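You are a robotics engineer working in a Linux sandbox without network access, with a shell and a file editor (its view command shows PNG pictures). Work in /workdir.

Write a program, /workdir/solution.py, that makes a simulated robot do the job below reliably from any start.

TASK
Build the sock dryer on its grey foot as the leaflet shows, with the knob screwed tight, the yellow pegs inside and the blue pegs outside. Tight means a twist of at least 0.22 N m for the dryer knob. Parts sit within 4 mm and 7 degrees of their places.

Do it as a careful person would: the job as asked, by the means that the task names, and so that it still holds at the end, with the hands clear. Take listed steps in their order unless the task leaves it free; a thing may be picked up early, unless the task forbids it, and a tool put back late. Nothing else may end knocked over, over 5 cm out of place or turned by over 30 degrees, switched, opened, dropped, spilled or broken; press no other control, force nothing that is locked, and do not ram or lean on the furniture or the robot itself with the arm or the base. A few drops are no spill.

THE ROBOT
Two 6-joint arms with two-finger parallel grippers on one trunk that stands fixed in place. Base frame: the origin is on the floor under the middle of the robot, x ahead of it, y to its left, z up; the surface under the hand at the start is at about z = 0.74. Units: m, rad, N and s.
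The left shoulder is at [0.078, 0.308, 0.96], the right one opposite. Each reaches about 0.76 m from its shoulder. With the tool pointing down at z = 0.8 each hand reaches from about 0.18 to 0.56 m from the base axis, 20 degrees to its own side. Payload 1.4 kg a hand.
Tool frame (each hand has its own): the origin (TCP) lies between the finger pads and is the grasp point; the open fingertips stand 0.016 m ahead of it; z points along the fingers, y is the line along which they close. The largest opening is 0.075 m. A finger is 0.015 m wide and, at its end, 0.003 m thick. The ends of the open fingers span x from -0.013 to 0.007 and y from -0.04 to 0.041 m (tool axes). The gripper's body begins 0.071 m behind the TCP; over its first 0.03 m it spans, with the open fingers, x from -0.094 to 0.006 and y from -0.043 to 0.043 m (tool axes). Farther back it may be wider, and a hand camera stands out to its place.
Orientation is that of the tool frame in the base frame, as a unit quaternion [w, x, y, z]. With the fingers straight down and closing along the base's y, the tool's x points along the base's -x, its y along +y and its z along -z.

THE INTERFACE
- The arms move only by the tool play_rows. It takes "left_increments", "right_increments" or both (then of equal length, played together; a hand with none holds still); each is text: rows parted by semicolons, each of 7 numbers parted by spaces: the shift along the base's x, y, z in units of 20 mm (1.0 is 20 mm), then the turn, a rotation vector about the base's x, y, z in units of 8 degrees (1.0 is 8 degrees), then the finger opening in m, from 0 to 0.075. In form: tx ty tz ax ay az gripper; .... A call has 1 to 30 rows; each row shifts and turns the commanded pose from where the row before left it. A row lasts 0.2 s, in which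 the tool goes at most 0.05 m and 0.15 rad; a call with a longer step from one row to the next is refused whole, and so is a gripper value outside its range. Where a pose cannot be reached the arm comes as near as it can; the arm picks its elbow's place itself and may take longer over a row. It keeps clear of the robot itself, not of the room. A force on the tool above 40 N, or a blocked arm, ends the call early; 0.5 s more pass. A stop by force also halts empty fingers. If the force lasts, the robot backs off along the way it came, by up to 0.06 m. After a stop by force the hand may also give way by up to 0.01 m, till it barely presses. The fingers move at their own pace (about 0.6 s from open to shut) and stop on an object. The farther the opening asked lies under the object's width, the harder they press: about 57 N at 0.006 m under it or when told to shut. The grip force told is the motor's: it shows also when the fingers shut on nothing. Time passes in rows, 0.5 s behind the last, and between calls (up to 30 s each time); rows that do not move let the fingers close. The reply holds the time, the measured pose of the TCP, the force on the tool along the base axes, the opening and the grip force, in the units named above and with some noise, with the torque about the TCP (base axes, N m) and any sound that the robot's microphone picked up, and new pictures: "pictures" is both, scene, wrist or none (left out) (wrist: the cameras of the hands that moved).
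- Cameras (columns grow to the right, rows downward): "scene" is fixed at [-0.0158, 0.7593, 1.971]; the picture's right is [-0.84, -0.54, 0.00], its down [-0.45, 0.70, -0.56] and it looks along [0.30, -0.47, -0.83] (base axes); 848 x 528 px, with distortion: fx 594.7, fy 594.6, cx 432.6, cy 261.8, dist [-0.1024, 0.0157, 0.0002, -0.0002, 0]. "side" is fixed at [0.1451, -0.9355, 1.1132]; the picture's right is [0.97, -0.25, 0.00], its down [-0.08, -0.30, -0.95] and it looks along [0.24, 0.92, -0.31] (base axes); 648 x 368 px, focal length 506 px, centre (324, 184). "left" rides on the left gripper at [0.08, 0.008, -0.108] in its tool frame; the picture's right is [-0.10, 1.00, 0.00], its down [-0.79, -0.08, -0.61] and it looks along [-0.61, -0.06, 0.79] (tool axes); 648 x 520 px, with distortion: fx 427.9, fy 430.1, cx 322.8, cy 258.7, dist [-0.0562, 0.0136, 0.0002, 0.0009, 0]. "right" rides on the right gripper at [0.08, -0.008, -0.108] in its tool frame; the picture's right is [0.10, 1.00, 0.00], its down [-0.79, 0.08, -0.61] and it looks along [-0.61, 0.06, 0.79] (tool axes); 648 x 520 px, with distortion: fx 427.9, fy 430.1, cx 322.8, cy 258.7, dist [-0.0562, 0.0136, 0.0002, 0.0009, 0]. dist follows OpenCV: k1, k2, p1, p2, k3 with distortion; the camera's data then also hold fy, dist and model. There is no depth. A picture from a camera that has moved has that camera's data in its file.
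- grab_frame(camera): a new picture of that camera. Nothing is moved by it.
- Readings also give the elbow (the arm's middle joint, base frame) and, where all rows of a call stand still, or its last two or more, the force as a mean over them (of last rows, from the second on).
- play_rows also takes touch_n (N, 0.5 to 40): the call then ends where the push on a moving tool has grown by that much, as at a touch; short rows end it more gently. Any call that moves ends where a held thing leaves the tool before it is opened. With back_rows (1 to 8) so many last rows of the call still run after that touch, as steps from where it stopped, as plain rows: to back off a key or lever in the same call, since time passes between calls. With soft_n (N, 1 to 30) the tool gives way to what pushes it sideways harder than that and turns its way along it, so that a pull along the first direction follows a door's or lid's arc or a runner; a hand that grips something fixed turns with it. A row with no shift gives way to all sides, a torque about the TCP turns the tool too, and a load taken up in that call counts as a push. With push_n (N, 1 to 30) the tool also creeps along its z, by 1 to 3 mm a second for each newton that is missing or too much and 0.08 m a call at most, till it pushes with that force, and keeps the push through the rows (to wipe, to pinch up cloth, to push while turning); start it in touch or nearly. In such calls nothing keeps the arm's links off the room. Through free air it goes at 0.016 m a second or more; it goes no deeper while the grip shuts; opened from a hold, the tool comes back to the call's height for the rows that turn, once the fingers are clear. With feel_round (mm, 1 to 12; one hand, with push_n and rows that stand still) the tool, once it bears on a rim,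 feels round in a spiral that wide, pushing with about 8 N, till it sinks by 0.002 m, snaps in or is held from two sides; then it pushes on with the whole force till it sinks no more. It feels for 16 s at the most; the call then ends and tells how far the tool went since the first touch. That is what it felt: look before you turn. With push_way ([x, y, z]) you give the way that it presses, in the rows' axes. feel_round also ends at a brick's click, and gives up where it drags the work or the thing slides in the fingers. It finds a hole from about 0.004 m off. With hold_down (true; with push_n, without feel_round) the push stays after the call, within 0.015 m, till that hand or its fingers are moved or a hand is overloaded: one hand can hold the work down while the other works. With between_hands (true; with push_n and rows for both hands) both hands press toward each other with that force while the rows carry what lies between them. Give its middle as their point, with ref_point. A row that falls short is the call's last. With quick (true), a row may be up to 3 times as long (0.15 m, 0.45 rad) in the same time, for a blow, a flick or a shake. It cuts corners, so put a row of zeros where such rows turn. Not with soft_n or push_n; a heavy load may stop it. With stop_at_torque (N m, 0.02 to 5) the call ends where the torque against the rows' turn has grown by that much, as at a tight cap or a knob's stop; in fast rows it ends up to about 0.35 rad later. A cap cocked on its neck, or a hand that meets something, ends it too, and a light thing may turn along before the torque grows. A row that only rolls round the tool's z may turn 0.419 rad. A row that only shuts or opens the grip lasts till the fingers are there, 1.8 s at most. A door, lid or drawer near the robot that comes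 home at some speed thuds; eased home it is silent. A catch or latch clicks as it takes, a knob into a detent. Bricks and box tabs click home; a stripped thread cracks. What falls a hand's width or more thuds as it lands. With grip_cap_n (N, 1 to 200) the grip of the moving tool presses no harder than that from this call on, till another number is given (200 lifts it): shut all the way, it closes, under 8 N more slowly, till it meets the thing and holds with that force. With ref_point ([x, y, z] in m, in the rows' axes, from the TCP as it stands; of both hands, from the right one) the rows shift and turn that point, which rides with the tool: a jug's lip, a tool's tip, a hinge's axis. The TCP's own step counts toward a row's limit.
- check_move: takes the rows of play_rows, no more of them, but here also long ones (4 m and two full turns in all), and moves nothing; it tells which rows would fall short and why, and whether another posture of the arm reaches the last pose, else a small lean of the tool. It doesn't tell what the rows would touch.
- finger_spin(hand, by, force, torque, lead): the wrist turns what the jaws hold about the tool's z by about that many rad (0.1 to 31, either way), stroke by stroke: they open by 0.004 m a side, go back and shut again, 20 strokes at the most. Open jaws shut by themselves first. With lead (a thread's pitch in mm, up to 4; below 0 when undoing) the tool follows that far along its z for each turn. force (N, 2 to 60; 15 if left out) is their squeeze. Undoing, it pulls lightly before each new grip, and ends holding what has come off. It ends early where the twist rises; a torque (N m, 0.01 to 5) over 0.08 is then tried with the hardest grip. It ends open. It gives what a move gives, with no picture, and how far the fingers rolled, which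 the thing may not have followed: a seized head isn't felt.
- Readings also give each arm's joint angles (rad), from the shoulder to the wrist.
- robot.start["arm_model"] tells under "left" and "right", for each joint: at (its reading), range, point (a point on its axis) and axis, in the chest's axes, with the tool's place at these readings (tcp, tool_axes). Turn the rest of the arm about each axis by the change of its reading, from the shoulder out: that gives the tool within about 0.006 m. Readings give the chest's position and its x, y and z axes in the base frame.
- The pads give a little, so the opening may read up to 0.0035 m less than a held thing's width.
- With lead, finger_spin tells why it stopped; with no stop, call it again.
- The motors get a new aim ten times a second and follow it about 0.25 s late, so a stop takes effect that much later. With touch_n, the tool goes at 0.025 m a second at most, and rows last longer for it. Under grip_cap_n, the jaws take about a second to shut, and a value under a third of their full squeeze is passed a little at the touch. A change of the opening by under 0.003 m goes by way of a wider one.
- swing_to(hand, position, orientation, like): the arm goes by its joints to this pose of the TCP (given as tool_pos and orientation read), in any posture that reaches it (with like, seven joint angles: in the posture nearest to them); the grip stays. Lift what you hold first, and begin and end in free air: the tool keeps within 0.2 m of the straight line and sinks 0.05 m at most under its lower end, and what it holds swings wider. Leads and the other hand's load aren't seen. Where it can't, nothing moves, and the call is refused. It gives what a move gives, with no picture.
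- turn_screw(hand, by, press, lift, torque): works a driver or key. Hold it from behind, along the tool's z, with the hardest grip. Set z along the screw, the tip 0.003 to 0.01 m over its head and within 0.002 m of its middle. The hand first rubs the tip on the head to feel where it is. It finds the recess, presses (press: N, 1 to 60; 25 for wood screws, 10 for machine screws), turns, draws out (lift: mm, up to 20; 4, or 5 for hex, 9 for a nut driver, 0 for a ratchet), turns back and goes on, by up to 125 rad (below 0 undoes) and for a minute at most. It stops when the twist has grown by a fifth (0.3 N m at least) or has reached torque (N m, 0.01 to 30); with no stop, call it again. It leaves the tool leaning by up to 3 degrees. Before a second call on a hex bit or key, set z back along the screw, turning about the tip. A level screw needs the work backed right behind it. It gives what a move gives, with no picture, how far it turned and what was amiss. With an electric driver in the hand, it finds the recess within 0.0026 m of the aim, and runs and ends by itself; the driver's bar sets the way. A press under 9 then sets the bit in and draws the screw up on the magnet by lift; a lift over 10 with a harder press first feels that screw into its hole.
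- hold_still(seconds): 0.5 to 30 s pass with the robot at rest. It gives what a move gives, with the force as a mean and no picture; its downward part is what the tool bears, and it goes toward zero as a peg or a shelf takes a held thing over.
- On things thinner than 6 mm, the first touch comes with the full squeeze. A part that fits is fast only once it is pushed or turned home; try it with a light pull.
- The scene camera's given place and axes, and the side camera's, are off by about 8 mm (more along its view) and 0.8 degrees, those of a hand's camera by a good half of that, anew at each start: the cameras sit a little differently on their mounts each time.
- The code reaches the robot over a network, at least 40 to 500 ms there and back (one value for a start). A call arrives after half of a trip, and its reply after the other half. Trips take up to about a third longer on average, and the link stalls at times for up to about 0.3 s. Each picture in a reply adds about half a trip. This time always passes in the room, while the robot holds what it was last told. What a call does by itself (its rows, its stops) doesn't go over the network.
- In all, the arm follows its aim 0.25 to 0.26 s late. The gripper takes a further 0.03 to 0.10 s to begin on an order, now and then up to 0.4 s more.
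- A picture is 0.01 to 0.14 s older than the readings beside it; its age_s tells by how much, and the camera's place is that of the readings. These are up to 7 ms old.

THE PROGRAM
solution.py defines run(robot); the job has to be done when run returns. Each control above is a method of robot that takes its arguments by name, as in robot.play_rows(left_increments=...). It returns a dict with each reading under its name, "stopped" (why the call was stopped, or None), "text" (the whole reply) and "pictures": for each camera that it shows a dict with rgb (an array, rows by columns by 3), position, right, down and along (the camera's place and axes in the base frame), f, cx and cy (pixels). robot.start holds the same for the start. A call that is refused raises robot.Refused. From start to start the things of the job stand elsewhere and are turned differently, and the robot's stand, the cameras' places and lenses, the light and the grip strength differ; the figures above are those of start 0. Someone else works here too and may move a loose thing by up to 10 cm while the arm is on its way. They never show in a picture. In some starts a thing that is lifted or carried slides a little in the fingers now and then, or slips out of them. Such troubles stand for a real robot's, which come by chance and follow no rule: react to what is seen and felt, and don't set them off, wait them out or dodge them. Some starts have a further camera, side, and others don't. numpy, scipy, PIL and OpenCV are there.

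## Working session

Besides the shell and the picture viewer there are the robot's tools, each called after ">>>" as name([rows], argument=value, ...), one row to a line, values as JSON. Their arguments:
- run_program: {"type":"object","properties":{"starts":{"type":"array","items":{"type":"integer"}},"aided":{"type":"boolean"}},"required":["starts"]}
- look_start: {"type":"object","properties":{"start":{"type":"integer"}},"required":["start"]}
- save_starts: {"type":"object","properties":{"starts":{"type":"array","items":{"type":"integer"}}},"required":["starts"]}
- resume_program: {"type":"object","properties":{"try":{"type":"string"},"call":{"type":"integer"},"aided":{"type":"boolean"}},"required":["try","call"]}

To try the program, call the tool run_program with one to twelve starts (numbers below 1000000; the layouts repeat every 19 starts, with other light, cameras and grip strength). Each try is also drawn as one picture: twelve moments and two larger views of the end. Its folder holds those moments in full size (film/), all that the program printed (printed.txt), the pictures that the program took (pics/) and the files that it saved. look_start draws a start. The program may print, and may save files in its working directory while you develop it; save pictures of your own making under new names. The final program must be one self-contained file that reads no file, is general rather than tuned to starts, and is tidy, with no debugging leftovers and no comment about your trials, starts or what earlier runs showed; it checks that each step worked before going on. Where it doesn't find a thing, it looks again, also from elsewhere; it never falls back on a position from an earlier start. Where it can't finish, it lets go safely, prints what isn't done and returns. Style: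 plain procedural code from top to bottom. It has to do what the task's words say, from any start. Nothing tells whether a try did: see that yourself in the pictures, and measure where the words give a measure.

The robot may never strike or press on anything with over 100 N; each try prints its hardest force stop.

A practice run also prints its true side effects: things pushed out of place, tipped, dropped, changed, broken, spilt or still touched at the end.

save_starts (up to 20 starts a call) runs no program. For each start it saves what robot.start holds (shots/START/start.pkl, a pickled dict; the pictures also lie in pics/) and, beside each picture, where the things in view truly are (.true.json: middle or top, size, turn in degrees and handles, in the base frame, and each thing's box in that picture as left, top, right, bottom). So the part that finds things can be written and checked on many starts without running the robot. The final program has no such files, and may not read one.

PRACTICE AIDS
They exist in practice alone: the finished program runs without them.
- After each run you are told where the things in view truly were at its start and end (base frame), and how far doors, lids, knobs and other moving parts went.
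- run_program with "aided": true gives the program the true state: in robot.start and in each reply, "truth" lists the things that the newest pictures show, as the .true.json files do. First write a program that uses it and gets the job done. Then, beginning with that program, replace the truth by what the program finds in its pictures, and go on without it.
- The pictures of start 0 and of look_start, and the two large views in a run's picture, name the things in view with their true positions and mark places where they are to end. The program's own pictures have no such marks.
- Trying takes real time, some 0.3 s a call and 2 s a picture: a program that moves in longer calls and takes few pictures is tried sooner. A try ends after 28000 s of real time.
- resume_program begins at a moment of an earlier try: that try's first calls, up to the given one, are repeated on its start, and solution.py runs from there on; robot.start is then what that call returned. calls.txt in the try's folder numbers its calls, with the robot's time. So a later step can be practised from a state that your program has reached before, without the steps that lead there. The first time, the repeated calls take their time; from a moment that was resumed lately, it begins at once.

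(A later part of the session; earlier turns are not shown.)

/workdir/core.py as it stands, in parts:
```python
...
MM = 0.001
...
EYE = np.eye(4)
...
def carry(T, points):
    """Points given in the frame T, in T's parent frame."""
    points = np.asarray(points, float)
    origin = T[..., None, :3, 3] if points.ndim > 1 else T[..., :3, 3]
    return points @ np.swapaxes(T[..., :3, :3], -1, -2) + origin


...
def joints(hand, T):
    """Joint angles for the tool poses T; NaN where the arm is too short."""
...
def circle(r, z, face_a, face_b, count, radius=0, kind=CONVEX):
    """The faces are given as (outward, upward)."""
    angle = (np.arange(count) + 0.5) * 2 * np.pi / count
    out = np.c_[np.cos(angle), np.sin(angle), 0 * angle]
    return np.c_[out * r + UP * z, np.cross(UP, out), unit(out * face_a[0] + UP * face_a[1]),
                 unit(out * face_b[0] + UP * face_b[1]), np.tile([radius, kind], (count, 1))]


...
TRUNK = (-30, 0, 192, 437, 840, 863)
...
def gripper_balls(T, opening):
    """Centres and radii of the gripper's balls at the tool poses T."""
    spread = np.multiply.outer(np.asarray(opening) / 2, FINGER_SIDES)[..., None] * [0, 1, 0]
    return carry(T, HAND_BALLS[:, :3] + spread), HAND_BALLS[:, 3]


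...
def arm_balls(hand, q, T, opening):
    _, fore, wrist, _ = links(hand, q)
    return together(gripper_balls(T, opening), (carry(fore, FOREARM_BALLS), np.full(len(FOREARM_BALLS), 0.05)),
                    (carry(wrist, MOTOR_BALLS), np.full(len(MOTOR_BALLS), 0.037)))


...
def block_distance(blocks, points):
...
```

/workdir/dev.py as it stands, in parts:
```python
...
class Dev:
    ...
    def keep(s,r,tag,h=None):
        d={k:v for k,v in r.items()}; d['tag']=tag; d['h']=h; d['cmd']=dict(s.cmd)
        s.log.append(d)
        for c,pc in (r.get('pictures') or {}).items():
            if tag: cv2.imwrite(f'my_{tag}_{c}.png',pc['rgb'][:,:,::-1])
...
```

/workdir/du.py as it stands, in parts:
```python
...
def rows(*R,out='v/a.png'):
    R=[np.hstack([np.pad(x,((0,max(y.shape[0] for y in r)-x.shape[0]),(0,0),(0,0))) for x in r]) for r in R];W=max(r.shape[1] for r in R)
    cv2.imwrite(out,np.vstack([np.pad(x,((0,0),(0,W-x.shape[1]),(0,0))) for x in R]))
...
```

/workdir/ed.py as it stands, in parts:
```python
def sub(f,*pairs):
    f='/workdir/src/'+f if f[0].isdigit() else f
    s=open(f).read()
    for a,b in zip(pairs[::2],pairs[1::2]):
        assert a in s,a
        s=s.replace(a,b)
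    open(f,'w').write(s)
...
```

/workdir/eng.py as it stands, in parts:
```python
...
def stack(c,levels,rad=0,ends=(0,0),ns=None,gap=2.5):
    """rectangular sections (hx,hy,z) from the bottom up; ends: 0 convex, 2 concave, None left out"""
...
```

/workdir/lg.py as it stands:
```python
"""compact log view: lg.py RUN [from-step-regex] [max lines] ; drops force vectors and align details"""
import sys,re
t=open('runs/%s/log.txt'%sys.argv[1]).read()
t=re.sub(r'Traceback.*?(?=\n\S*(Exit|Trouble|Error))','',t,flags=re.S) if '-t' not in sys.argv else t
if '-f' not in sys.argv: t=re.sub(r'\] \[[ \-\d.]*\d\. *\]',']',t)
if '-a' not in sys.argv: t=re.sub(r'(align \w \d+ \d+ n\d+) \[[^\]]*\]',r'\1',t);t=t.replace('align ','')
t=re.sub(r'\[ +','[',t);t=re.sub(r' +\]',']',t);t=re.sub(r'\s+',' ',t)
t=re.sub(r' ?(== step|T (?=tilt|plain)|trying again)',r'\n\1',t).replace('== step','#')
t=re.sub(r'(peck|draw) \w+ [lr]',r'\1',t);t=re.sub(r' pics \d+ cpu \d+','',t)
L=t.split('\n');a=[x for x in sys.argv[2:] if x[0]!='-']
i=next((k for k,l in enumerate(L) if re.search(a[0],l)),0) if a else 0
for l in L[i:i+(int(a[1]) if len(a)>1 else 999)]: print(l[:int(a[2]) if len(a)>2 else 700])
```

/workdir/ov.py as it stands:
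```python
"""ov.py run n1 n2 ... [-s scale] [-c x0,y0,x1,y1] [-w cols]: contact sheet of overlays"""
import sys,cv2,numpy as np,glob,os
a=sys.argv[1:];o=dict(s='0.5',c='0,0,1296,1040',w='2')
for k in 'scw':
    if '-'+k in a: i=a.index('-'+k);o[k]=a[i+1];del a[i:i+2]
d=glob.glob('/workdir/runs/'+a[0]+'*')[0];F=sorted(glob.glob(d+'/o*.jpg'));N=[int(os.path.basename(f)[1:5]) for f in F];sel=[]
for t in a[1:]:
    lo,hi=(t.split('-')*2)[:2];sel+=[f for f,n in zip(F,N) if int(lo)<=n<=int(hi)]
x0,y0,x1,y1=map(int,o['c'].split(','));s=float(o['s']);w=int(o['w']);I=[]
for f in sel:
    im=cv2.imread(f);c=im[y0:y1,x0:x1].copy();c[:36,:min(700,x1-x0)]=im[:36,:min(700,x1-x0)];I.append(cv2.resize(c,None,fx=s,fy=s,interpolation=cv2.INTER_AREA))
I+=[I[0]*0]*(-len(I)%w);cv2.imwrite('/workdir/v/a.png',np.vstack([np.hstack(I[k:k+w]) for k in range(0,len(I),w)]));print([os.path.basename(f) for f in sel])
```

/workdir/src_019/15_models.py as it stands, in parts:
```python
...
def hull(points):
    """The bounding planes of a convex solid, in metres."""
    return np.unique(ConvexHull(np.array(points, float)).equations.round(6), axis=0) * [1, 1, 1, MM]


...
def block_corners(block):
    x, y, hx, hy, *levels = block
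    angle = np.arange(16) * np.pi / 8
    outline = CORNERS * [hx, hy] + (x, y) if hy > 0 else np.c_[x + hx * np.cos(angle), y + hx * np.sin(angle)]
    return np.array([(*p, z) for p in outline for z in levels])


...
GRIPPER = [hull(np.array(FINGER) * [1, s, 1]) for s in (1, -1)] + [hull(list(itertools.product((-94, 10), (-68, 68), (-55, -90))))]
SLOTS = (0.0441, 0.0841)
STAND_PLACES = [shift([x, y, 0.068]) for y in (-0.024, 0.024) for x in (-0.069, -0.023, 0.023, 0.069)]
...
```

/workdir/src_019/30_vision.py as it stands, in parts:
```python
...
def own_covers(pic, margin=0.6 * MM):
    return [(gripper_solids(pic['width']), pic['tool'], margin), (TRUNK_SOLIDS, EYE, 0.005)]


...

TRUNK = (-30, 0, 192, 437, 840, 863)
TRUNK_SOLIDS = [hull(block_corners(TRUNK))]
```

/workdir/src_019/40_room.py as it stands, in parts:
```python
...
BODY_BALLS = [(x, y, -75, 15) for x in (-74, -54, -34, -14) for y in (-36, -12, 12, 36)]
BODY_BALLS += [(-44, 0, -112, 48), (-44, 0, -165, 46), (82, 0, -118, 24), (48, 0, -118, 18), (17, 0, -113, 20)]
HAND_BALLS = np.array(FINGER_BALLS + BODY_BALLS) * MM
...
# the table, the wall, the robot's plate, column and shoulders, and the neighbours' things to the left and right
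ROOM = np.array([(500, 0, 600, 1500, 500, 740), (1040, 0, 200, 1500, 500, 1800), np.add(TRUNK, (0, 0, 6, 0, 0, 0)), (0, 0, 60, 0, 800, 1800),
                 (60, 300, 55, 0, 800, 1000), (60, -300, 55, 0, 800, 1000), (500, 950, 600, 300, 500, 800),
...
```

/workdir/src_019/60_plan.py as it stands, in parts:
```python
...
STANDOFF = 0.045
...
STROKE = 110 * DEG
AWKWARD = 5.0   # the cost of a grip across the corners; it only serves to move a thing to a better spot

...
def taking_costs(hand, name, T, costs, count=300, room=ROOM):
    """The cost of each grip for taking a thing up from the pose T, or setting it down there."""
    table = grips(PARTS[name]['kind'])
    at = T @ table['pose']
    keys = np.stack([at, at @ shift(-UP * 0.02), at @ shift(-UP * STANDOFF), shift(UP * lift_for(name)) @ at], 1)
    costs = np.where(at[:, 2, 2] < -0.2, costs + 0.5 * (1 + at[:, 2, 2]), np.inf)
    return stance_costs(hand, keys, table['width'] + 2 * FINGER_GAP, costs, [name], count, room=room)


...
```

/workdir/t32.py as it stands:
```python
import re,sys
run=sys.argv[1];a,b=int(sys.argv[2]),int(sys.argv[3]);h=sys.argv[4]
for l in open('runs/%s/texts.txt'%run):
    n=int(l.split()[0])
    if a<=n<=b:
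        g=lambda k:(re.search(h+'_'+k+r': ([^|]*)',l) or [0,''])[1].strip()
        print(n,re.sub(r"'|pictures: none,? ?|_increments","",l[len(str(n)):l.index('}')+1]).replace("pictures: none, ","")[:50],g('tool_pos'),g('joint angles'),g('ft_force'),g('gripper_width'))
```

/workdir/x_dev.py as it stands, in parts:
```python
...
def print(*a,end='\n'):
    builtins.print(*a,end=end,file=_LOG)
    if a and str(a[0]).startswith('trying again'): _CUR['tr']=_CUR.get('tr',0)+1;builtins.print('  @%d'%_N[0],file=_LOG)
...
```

```bash
cd /workdir && cat > t45.py <<'EOF'
from du import *
from scipy.optimize import least_squares
G=pickle.load(open('v/chk2.pkl','rb'))
B=[arm_balls('left',joints('left',T),T,w) for g,i,n,T,w in G];C=np.array([b[0] for b in B]);r=B[0][1]
def gaps(p,rr=r):
    blk=np.array([[(p[0]-400)/2,0,(p[0]+400)/2,437,p[1],p[2]]])*MM
    return (block_distance(blk,C)-rr)*1000
for p0 in ([162,840,863],[162,700,863]):
    s=least_squares(lambda p:gaps(p).min(1),p0,loss='soft_l1',f_scale=2);g=gaps(s.x);print(s.x,np.percentile(g.min(1),[0,5,25,50,75,95,100]))
i=g.argmin(1);m=g.min(1)
for name,sel in (('tips',[*range(12),*range(32,44)]),('finger',[*range(12,32),*range(44,64)]),('body',range(64,80)),('b80',[80]),('b81',[81]),('cam',[82]),('b83',[83,84]),('rest',range(85,99))):
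    k=np.isin(i,sel);print(name,k.sum(),np.percentile(m[k],[0,10,50,90,100]).round(1) if k.any() else '')
for k in list(np.argsort(-m)[:12])+list(np.argsort(m)[:8]):
    T=G[k][3];print('%.0f'%m[k],i[k],G[k][4],T[:3,3]*1000,'ball',C[k,i[k]]*1000,'normal',(T[:3,:3].T@[-1,0,0]).round(2))
EOF
python t45.py
```

```text
[172.57 803.84 871.84] [-30.45 -21.78  -7.44  -0.05   3.98   9.18  15.15]
[  170.37 -2668.78   873.94] [-41.67 -21.61  -7.86   0.52   5.76  10.34  17.34]
tips 90 [-41.7 -18.6  -6.    8.6  17.3]
finger 119 [-17.2  -9.3  -3.8   7.4  10.1]
body 130 [-6.3  1.6  5.8 10.3 14.9]
b80 11 [-13.   -5.6   1.4   3.7   4.1]
b81 10 [-28.3 -23.5  -9.1   0.7   1.2]
cam 60 [-26.5 -23.2 -13.9   0.7   6. ]
b83 0 
rest 0 
17 3 0.02 [205.   186.73 852.28] ball [189.21 178.67 844.98] normal [0.18 0.94 0.28]
17 3 0.02 [206.   207.28 826.49] ball [188.9  200.36 821.29] normal [0.25 0.89 0.39]
15 76 0.02 [208.    84.4  779.25] ball [200.22  39.68 850.36] normal [ 0.43 -0.87  0.23]
14 75 0.02 [205.   128.8  860.48] ball [196.63 214.54 886.07] normal [0.25 0.94 0.23]
14 3 0.02 [202.    69.23 825.9 ] ball [185.65  64.98 816.85] normal [0.56 0.76 0.33]
13 79 0.02 [205.   164.75 772.89] ball [198.54 198.03 850.15] normal [0.41 0.87 0.26]
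13 76 0.02 [216.    -7.7  785.79] ball [198.11 -43.35 860.13] normal [ 0.31 -0.94  0.15]
13 64 0.02 [237.   216.65 759.66] ball [197.89 179.19 856.94] normal [-0.57 -0.72  0.39]
12 64 0.02 [254.   166.9  771.55] ball [197.26 165.8  867.35] normal [-0.49 -0.86  0.14]
12 35 0.02 [200.   197.01 772.87] ball [183.68 198.58 762.93] normal [ 0.41 -0.86  0.3 ]
12 76 0.02 [209.   116.93 804.41] ball [196.96  70.51 873.82] normal [ 0.4  -0.89  0.19]
12 79 0.02 [200.   199.74 822.62] ball [196.87 270.17 868.96] normal [0.6  0.77 0.21]
-42 3 0.075 [157.   114.2  763.05] ball [130.21 145.5  755.4 ] normal [0.64 0.35 0.68]
-35 3 0.045 [152.   160.89 761.41] ball [136.95 184.36 755.6 ] normal [0.77 0.09 0.63]
-32 3 0.045 [159.    73.79 757.91] ball [139.51  92.67 749.24] normal [0.75 0.3  0.59]
-31 35 0.02 [156.   209.72 758.38] ball [141.18 202.79 748.39] normal [ 0.8  -0.26  0.54]
-30 35 0.075 [158.    96.53 764.93] ball [141.87  57.87 765.87] normal [ 0.76 -0.08  0.65]
-28 81 0.045 [263.   193.8  790.55] ball [188.12  59.71 865.2 ] normal [-0.35 -0.86 -0.36]
-27 82 0.045 [214.   213.82 773.34] ball [167.86 309.17 870.44] normal [ 0.61 -0.8   0.03]
-25 82 0.075 [264.    53.04 761.29] ball [169.79  81.43 866.01] normal [ 0.92 -0.35 -0.16]
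```

```bash
cd /workdir && cat > t46.py <<'EOF'
from du import *
G=pickle.load(open('v/chk2.pkl','rb'))
xs=np.arange(-150,151,3);ys=np.arange(0,121,3);zs=np.arange(-210,61,3)
P=np.stack(np.meshgrid(xs,ys,zs,indexing='ij'),-1).reshape(-1,3)*MM;keep=np.ones(len(P),bool)
for g,i,n,T,w in G:
    for s in (1,-1):
        X=carry(T,P*[1,s,1]);keep&=~((X[:,0]<.161)&(X[:,2]>.84)&(X[:,2]<.863))
K=keep.reshape(len(xs),len(ys),len(zs));I=[]
c,r=gripper_balls(EYE,.045)
def panel(M,f):
    im=cv2.resize((M*120).astype(np.uint8),None,fx=4,fy=4,interpolation=0);im=np.dstack([im]*3);f(im);return np.pad(im,((2,2),(2,2),(0,0)),constant_values=255)
for y in (0,21,42,63):
    def f(im):
        for p,q in zip(c*1000,r*1000):
            d=q*q-(abs(p[1])-y)**2
            if d>0: cv2.circle(im,(int((p[0]+150)/3*4),int((p[2]+210)/3*4)),int(d**.5/3*4),(0,0,255),1)
        cv2.putText(im,'y=%d'%y,(4,14),0,.5,(0,255,255),1)
    I.append(panel(K[:,y//3].T,f))
J=[]
for z in (0,-30,-60,-90,-120,-150):
    def f(im):
        for p,q in zip(c*1000,r*1000):
            d=q*q-(p[2]-z)**2
            if d>0: cv2.circle(im,(int((p[0]+150)/3*4),int(abs(p[1])/3*4)),int(d**.5/3*4),(0,0,255),1)
        cv2.putText(im,'z=%d'%z,(4,154),0,.5,(0,255,255),1)
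    J.append(panel(K[:,:,(z+210)//3].T,f))
rows(I,J[:3],J[3:])
EOF
python t46.py
```

```text
(no output)
```

View /workdir/v/a.png

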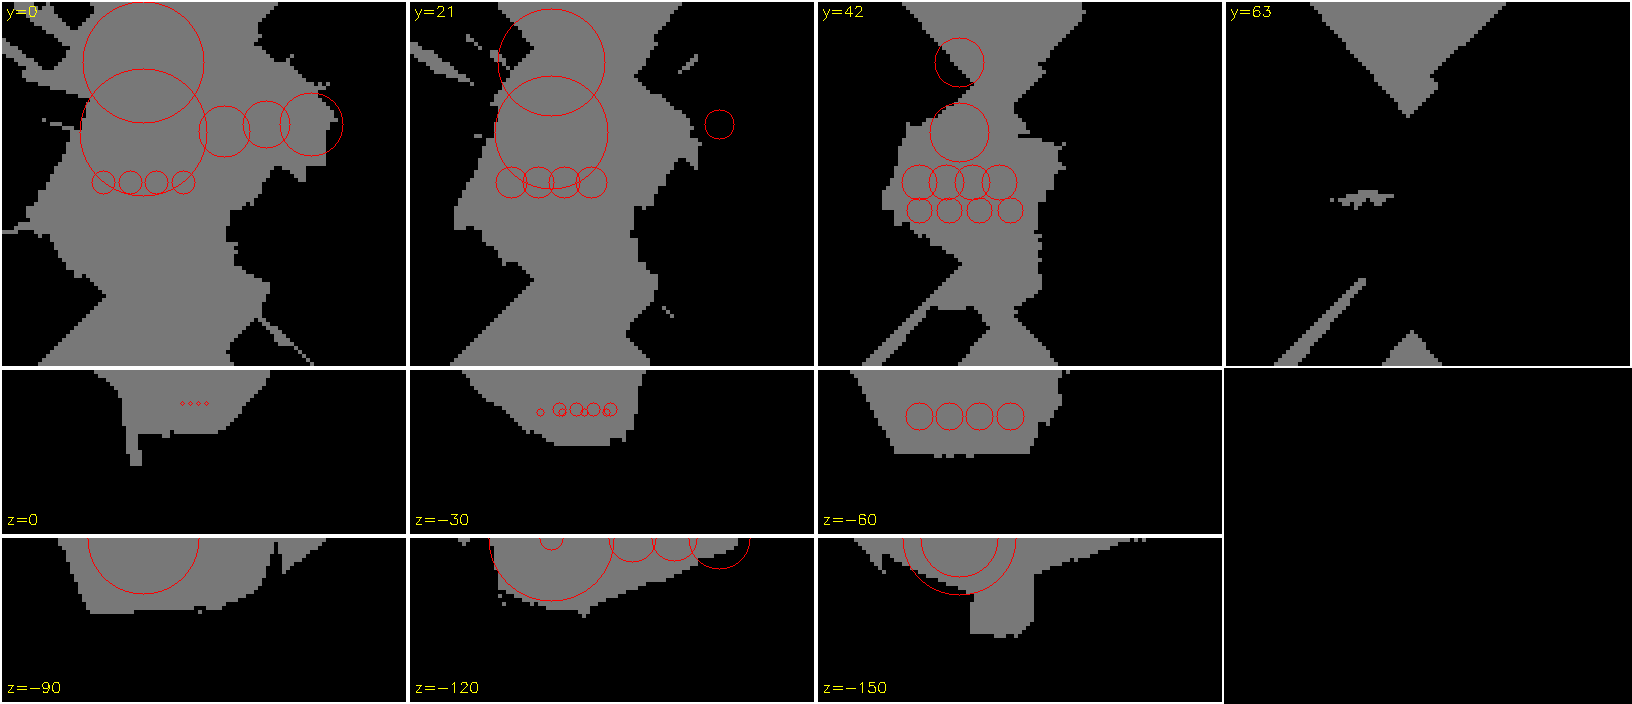

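```bash
cd /workdir && cat > t45.py <<'EOF'
from du import *
from scipy.optimize import least_squares
G=pickle.load(open('v/chk2.pkl','rb'));T0=np.array([TRUNK])*MM
W=np.array([g[4] for g in G]);N=np.array([g[3][:3,:3].T@[-1,0,0] for g in G])
for mode in ('row','open'):
    B=[arm_balls('left',joints('left',T),T,w if mode=='row' else .075) for g,i,n,T,w in G];C=np.array([b[0] for b in B]);r=B[0][1]
    g=(block_distance(T0,C)-r)*1000;g[:,82]+=22;g[:,81]+=15;i=g.argmin(1);m=g.min(1);print(mode)
    for name,sel in (('tips',[*range(12),*range(32,44)]),('finger',[*range(12,32),*range(44,64)]),('body',range(64,80)),('b80',[80]),('b81',[81]),('cam',[82]),('b83',[83,84])):
        print(' ',name,*['w%.0f n%d %s'%(w*1000,k.sum(),np.percentile(m[k],[5,50,95]).round()) for w in (.02,.045,.075) for k in [np.isin(i,sel)&(W==w)] if k.any()])
    for name,k in (('+x',N[:,0]>.5),('-x',N[:,0]<-.5),('y',np.abs(N[:,0])<.3)): print('  side',name,np.percentile(m[k&(i<80)],[5,25,50,75,95,100]).round())
EOF
python t45.py; grep -c "other arm" runs/01[89]_*/texts.txt | grep -v ':0'
```

```text
row
  tips w20 n4 [24. 26. 30.] w45 n2 [10. 13. 15.] w75 n3 [1. 2. 3.]
  finger w20 n25 [12. 22. 32.] w45 n56 [ 9. 16. 31.] w75 n91 [-3.  4. 16.]
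  body w20 n84 [11. 17. 23.] w45 n60 [ 9. 15. 23.] w75 n10 [ 9. 13. 25.]
  b80 w20 n9 [ 0.  8. 23.] w45 n17 [-2. 12. 24.] w75 n6 [ 6. 14. 23.]
  b81 w45 n1 [-5. -5. -5.]
  cam w20 n5 [ 8. 10. 15.] w45 n10 [ 7. 15. 23.] w75 n9 [ 6. 11. 27.]
  b83 w20 n8 [ 8. 21. 35.] w45 n13 [ 6. 17. 35.] w75 n7 [ 4. 21. 30.]
  side +x [ 3. 14. 18. 23. 31. 39.]
  side -x [-3. 10. 12. 15. 19. 21.]
  side y [-0.  9. 13. 16. 25. 37.]
open
  tips w20 n2 [-0. -0.  0.] w45 n2 [2. 2. 2.] w75 n3 [1. 2. 3.]
  finger w20 n104 [-2.  5. 19.] w45 n106 [-2.  5. 21.] w75 n91 [-3.  4. 16.]
  body w20 n11 [10. 14. 27.] w45 n15 [10. 15. 24.] w75 n10 [ 9. 13. 25.]
  b80 w20 n8 [ 0.  7. 23.] w45 n15 [-2. 13. 24.] w75 n6 [ 6. 14. 23.]
  b81 w45 n1 [-5. -5. -5.]
  cam w20 n4 [ 8. 10. 14.] w45 n9 [ 7. 16. 23.] w75 n9 [ 6. 11. 27.]
  b83 w20 n6 [ 8. 17. 33.] w45 n11 [11. 17. 35.] w75 n7 [ 4. 21. 30.]
  side +x [ 2.  5.  9. 15. 26. 34.]
  side -x [-4.  7. 10. 12. 15. 16.]
  side y [-3.  0.  2.  7. 17. 37.]
runs/018_start46/texts.txt:2
runs/019_start51/texts.txt:18
```

```bash
cd /workdir && cat > t45.py <<'EOF'
from du import *
from scipy.optimize import least_squares
G=pickle.load(open('v/chk2.pkl','rb'));T0=np.array([TRUNK])*MM
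N=np.array([g[3][:3,:3].T@[-1,0,0] for g in G])
B=[arm_balls('left',joints('left',T),T,.075) for g,i,n,T,w in G];C=np.array([b[0] for b in B]);r=B[0][1]
groups=(('tips',[*range(12),*range(32,44)]),('finger',[*range(12,32),*range(44,64)]),('body',range(64,80)),('b80',[80]),('b81',[81]),('cam',[82]),('b83',[83,84]))
def gaps(p):
    blk=np.array([[(p[0]-400)/2,0,(p[0]+400)/2,437,p[1],p[2]],[(p[9]-400)/2,0,(p[9]+400)/2,437,p[10],p[1]]])*MM
    g=(block_distance(blk,C)-r)*1000
    for (n,sel),d in zip(groups[1:],p[3:9]): g[:,list(sel)]-=d
    return g
for p0 in ([162,840,863,0,10,5,-10,-10,10,50,700],[162,800,863,0,10,5,-10,-10,10,50,700],[162,830,863,0,10,5,-10,-10,10,145,700]):
    s=least_squares(lambda p:gaps(p).min(1),p0,loss='soft_l1',f_scale=2);g=gaps(s.x);print(s.x.round(),np.percentile(g.min(1),[0,5,25,50,75,95,100]))
i=g.argmin(1);m=g.min(1)
for k in list(np.argsort(-m)[:10]):
    T=G[k][3];print('%.0f'%m[k],i[k],G[k][4],T[:3,3]*1000,'ball',C[k,i[k]]*1000,'normal',N[k].round(2),'up',T[2,:3].round(2))
EOF
python t45.py
```

```text
[  163.   796.   854.     1.    11.  -213. -1148.    -9.    -6.    50.   700.] [-10.47  -4.24  -1.4   -0.04   1.44   4.85  12.42]
[  163.   796.   854.     2.    11.    -3. -1390.    -9.     6.    50.   700.] [-10.37  -4.35  -1.4   -0.05   1.41   4.74  12.38]
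[  163.   796.   854.     1.    11.     3. -1413.    -9.     3.  -203.   700.] [-10.47  -4.24  -1.4   -0.04   1.44   4.85  12.44]
12 82 0.075 [271.   113.08 768.85] ball [189.81  10.01 827.46] normal [ 0.63  0.74 -0.25] up [-0.51  0.14 -0.85]
12 82 0.045 [259.   179.55 789.93] ball [189.7   68.47 849.15] normal [ 0.45  0.85 -0.27] up [-0.51 -0.   -0.86]
12 82 0.075 [267.   212.16 767.55] ball [189.27 115.82 840.52] normal [ 0.55  0.79 -0.27] up [-0.42 -0.02 -0.91]
11 82 0.075 [283.    57.5  763.95] ball [188.59 -22.27 837.25] normal [ 0.78  0.57 -0.26] up [-0.41  0.14 -0.9 ]
11 82 0.045 [286.    94.9  784.08] ball [188.28   1.83 833.44] normal [ 0.59  0.69 -0.42] up [-0.58 -0.01 -0.82]
11 82 0.045 [286.   211.49 759.5 ] ball [187.73 111.98 792.49] normal [ 0.58  0.69 -0.43] up [-0.66  0.09 -0.74]
10 82 0.045 [281.   212.53 812.87] ball [187.62 109.95 850.37] normal [ 0.39  0.76 -0.52] up [-0.63 -0.19 -0.75]
9 82 0.045 [278.   192.93 782.19] ball [186.84  91.85 828.25] normal [ 0.43  0.77 -0.47] up [-0.58 -0.16 -0.8 ]
9 82 0.02 [300.    75.23 755.75] ball [180.62  -1.04 779.84] normal [ 0.6   0.54 -0.6 ] up [-0.71  0.02 -0.7 ]
8 82 0.045 [269.    47.42 796.82] ball [182.56 -44.99 864.91] normal [ 0.58  0.75 -0.33] up [-0.45 -0.05 -0.89]
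```

```bash
cd /workdir && cat > e5.py <<'EOF'
from ed import *
sub('src/30_vision.py','TRUNK = (-30, 0, 192, 437, 840, 863)\nTRUNK_SOLIDS = [hull(block_corners(TRUNK))]\n','')
s=open('src/30_vision.py').read().rstrip('\n')+'\n';open('src/30_vision.py','w').write(s)
sub('src/15_models.py','SLOTS = (0.0441','PLATE = (-30, 0, 192, 437, 796, 862)   # the robot\'s own\nPLATE_SOLIDS = [hull(block_corners(PLATE))]\nSLOTS = (0.0441')
sub('src/30_vision.py','TRUNK_SOLIDS','PLATE_SOLIDS')
sub('src/40_room.py','np.add(TRUNK, (0, 0, 6, 0, 0, 0))','np.add(PLATE, (0, 0, 9, 0, -5, 0))',
"BODY_BALLS += [(-44, 0, -112, 48)","BODY_BALLS += [(x, y, z, 6) for x in (-88, 0) for y in (-38, 38) for z in (-76, -96)]\nBODY_BALLS += [(-44, 0, -112, 48)")
sub('src/60_plan.py','''    costs = np.where(at[:, 2, 2] < -0.2, costs + 0.5 * (1 + at[:, 2, 2]), np.inf)
''','''    behind_plate = block_distance(np.array([PLATE]) * MM, carry(keys, LINE_OF_SIGHT)).min((1, 2)) < 0.006
    costs = np.where(at[:, 2, 2] < -0.2, costs + 0.5 * (1 + at[:, 2, 2]) + 1.5 * behind_plate, np.inf)
''',"AWKWARD = 5.0","LINE_OF_SIGHT = np.linspace([0.08, 0, -0.107], [0, 0, STANDOFF], 8)\nAWKWARD = 5.0")
EOF
python e5.py; python build.py x_dev.py; python ov.py 019_start50 22-62 -s 0.4 -w 3
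```

```text
2618 lines
['o0024.jpg', 'o0029.jpg', 'o0036.jpg', 'o0039.jpg', 'o0044.jpg', 'o0052.jpg', 'o0055.jpg', 'o0062.jpg']
```

View /workdir/v/a.png

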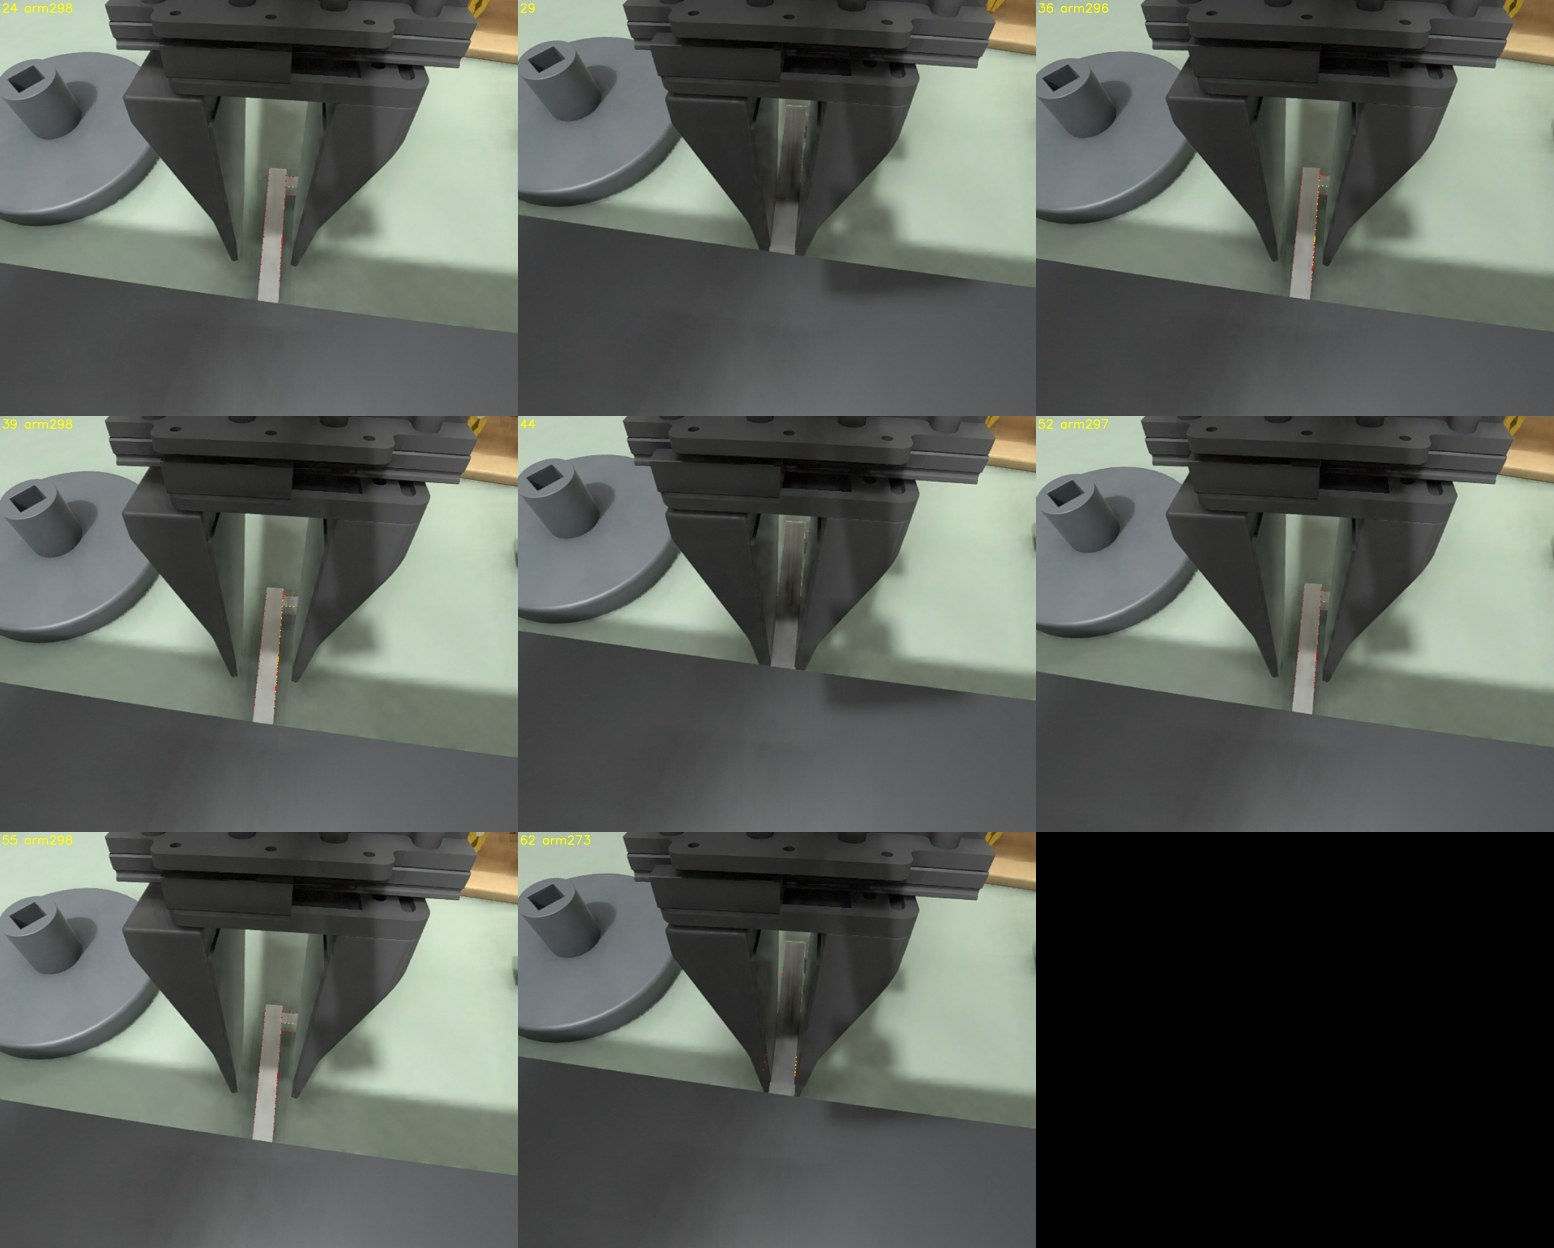

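```bash
cd /workdir && python lg.py 019_start53 'arm 2' 14 420; python ov.py 019_start53 261-269 307-311 -s 0.4 -w 3
```

```text
# arm 2 call 252 take arm1 right 1.4 SLID arm1 [-4. -5. -4.] 93
trying again: the left hand cannot see the arm1 @265
trying again: the left hand cannot see the arm1 @269
trying again: the left hand cannot see the arm1 @274
trying again: the left hand cannot see the arm1 @279
trying again: the arm1 is not where it was @292 take arm2 left 1.2 SLID arm2 [-2. 1. -5.] 82 SLID arm2 [1. -5. -7.] 84
trying again: the right hand cannot see the arm2 @311
trying again: the right hand cannot see the arm2 @317 r 92 81 n29 r 93 87 n44 peck [-0.3 -0. 22.9] [-0.5 0.1 10.8] push [0.2 -0.6 -0.6] r 96 96 n68 home [-0.2 -0.5 0.2] check arm2 90 91 [0.3 -0.1 -0.5]
# arm 3 call 345 take arm3 right 1.6 l 99 70 n15 r 92 81 n55 l 98 77 n22 peck [0.3 -0.4 23.2] [-0.6 0.2 12.2] push [0.4 1. -0.8] l 97 94 n19 home [-0. 0. -0.] check arm3 76 99 [-0.9 1. 0.]
# arm 4 call 389 aside arm1 left 2.4 aside arm1 left 1.0 aside arm1 left 1.0 take arm1 left 3.5
trying again: no way to hand the arm1 over @453
trying again: no way to hand the arm1 over @453
trying again: no way to hand the arm1 over @454
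trying again: no way to hand the arm1 over @454 aside arm1 left 1.0 aside arm1 left 1.0 take arm1 left 3.3 r 88 98 n16 l 85 69 n38 r 88 98 n13 l 90 55 n29 peck [-0.1 -0.2 22.7] [-0. 1.5 11.9] push [1.7 1.5 -1.7] r 96 0 n0 home [1.5 2. -0.5] check arm1 unseen check arm1 80 82 [0.3 -0.9 0.3]
['o0262.jpg', 'o0265.jpg', 'o0267.jpg', 'o0269.jpg', 'o0309.jpg', 'o0311.jpg']
```

View /workdir/v/a.png

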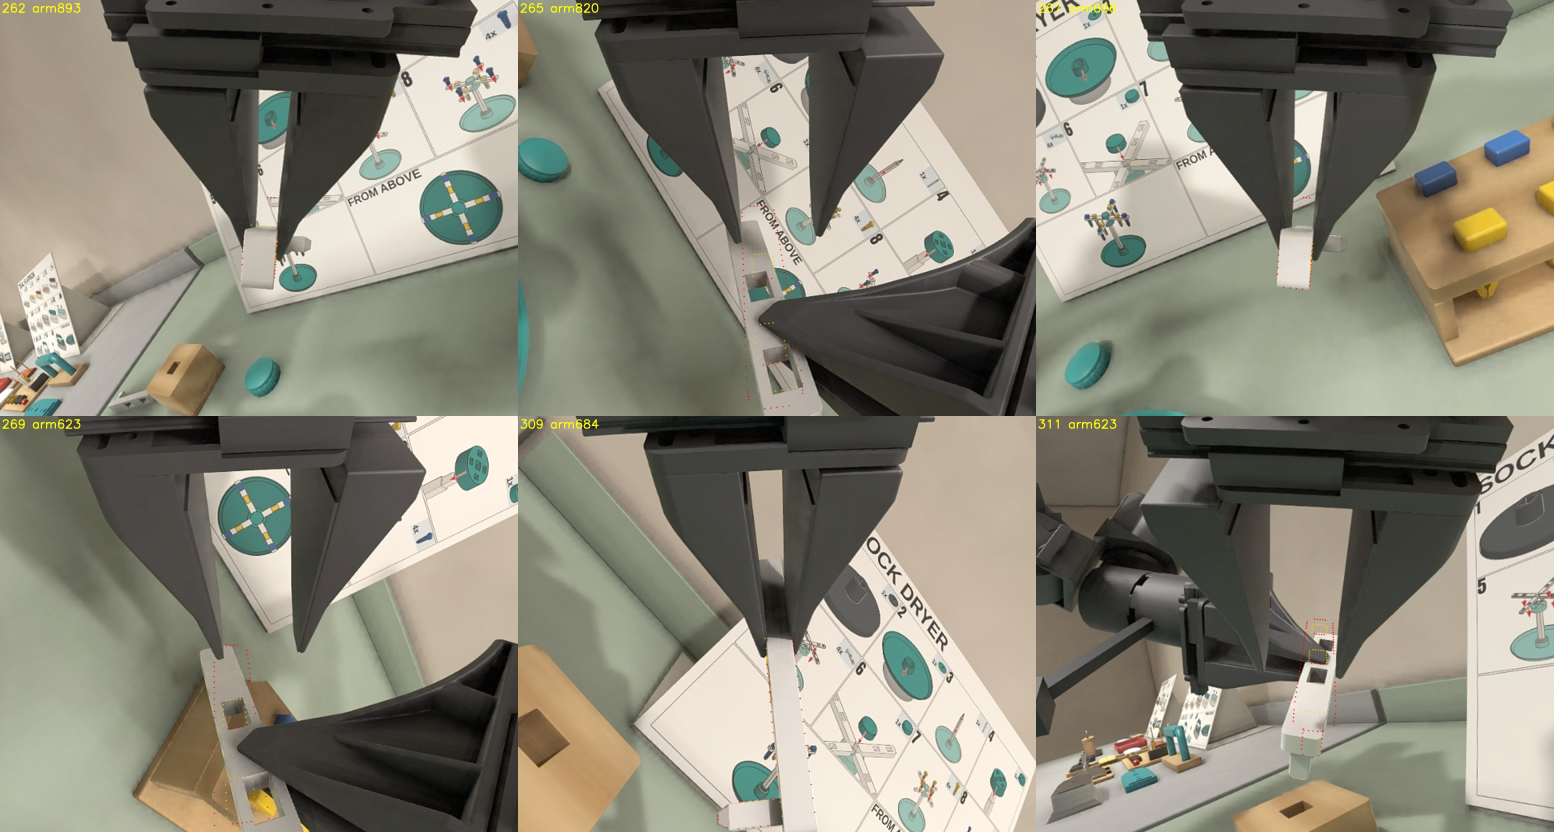

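```bash
cd /workdir && python lg.py 019_start55 'arm 4' 3 420;  python lg.py 019_start52 'arm 4' 6 420; python ov.py 019_start55 360-383 -s 0.4 -w 3; python t32.py 019_start55 370 388 left | cut -c1-200
```

```text
# arm 4 call 360 take arm3 right 1.3 SLID arm3 [-10. -12. 19.] 69
trying again: cannot reach the place of the arm @382
trying again: no way to hand the arm3 over @382
# arm 4 call 427 aside arm1 right 5.5 take arm1 right 2.8 r 98 0 n0 l 53 85 n38
trying again: the arm1 has shifted in the fingers @457
trying again: no way to hand the arm1 over @457
trying again: no way to hand the arm1 over @458
trying again: no way to hand the arm1 over @458 take arm1 right 1.1 r 95 58 n9 l 88 59 n33 r 90 55 n12 l 82 77 n46 peck [0.6 0.3 23.5] [0.1 2.2 11.5] push [0.1 0. 0.] r 85 73 n17 home [-0.5 0. 0.5] check arm1 94 67 [0.1 -0.2 -1.4]
# knob 1 call 498 take knob left 1.0 l 65 39 n14 r 80 68 n21 l 66 58 n22 peck [-0.4 -1.5 11.4] [2.9 -1.2 7.9] l 82 90 n26 thread [0.7 -2.4 5.1] out [0.3 -0.1 11.4] out [-0.1 -0.5 13.4] l 68 78 n24 peck [-1. 0.8 11.7] [2.1 -1.6 5.4] l 76 94 n26 thread [0.5 -2.6 4.7] out [1.1 -0.3 12.] out [-0.5 -0.2 12.] out [0.4 0.4 14.1] l 72 76 n23 r 64 59 n24 peck [-0.2 0.1 11.4] [1. -0.1 6.] l 72 87 n24 thread [1.1 -1.2 5.7] chec
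['o0360.jpg', 'o0364.jpg', 'o0369.jpg', 'o0371.jpg', 'o0374.jpg', 'o0382.jpg']
370  play_rows {right: 22} [0.2428, 0.0038, 1.0107] [1.052, 0.106, 0.0, 1.593, 1.14, 1.859, 0.976] [1.2, 0.3, -0.3] 0.027
371  grab_frame {camera: right}    
372  play_rows {left: 16} [0.4747, 0.0239, 0.9309] [0.347, 0.588, 0.0, 1.494, 0.445, 0.749, -0.113] [-3.8, 0.8, 0.0] 0.027
373  play_rows {left: 1} [0.4749, 0.024, 0.9309] [0.347, 0.588, 0.0, 1.494, 0.445, 0.749, -0.117] [-3.0, 0.0, -0.8] 0.0299
374  grab_frame {camera: left}    
375  play_rows {left: 5} [0.4673, -0.0083, 0.9188] [0.417, 0.618, 0.0, 1.51, 0.346, 0.78, -0.04] [-1.8, 0.7, 0.4] 0.0299
376  play_rows {left: 2} [0.4725, -0.0066, 0.9207] [0.408, 0.621, 0.0, 1.503, 0.335, 0.777, -0.035] [-2.2, 1.6, -0.2] 0.0299
377  play_rows {left: 2} [0.4719, -0.0059, 0.9195] [0.407, 0.623, 0.0, 1.503, 0.34, 0.777, -0.035] [-2.7, 0.4, -0.8] 0.0299
378  play_rows {left: 5} [0.4708, -0.022, 0.9104] [0.44, 0.656, 0.0, 1.489, 0.3, 0.791, -0.003] [-2.8, 2.4, 0.3] 0.0299
379  play_rows {left: 1} [0.4718, -0.0222, 0.9104] [0.438, 0.66, 0.0, 1.485, 0.3, 0.791, -0.005] [-3.6, 1.7, -0.3] 0.0174
380  play_rows {right: 1} [0.4719, -0.0222, 0.9104] [0.438, 0.66, 0.0, 1.485, 0.3, 0.791, -0.005] [-3.9, 1.3, -0.3] 0.0174
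381  play_rows {right: 6} [0.472, -0.0224, 0.9105] [0.438, 0.66, 0.0, 1.484, 0.3, 0.791, -0.005] [-2.6, 2.3, 0.3] 0.0174
382  grab_frame {camera: left}    
383  play_rows {right: 17} [0.4721, -0.0226, 0.9106] [0.44, 0.66, 0.0, 1.484, 0.3, 0.791, -0.005] [-3.2, 2.3, -0.3] 0.0174
384  play_rows {left: 16, touch_n: 6} [0.4727, -0.0236, 0.7733] [0.44, 0.937, 0.0, 1.602, -0.101, 0.785, -0.003] [0.8, -0.5, 0.0] 0.0174
385  play_rows {left: 1} [0.4731, -0.0229, 0.773] [0.438, 0.939, 0.0, 1.604, -0.101, 0.785, -0.003] [-1.9, 0.8, 0.3] 0.0174
386  play_rows {left: 1} [0.4705, -0.0242, 0.7752] [0.436, 0.939, 0.0, 1.599, -0.093, 0.763, -0.002] [-1.3, 0.8, 1.2] 0.0272
387  play_rows {left: 6} [0.4696, 0.009, 0.7855] [0.374, 0.876, 0.0, 1.653, -0.014, 0.735, -0.073] [2.4, -1.6, -1.6] 0.0273
388  play_rows {left: 24} [0.2453, 0.4709, 0.9712] [-0.714, 0.0, 0.0, 1.848, 1.196, 1.592, -0.098] [2.1, 1.3, 0.8] 0.0273
```

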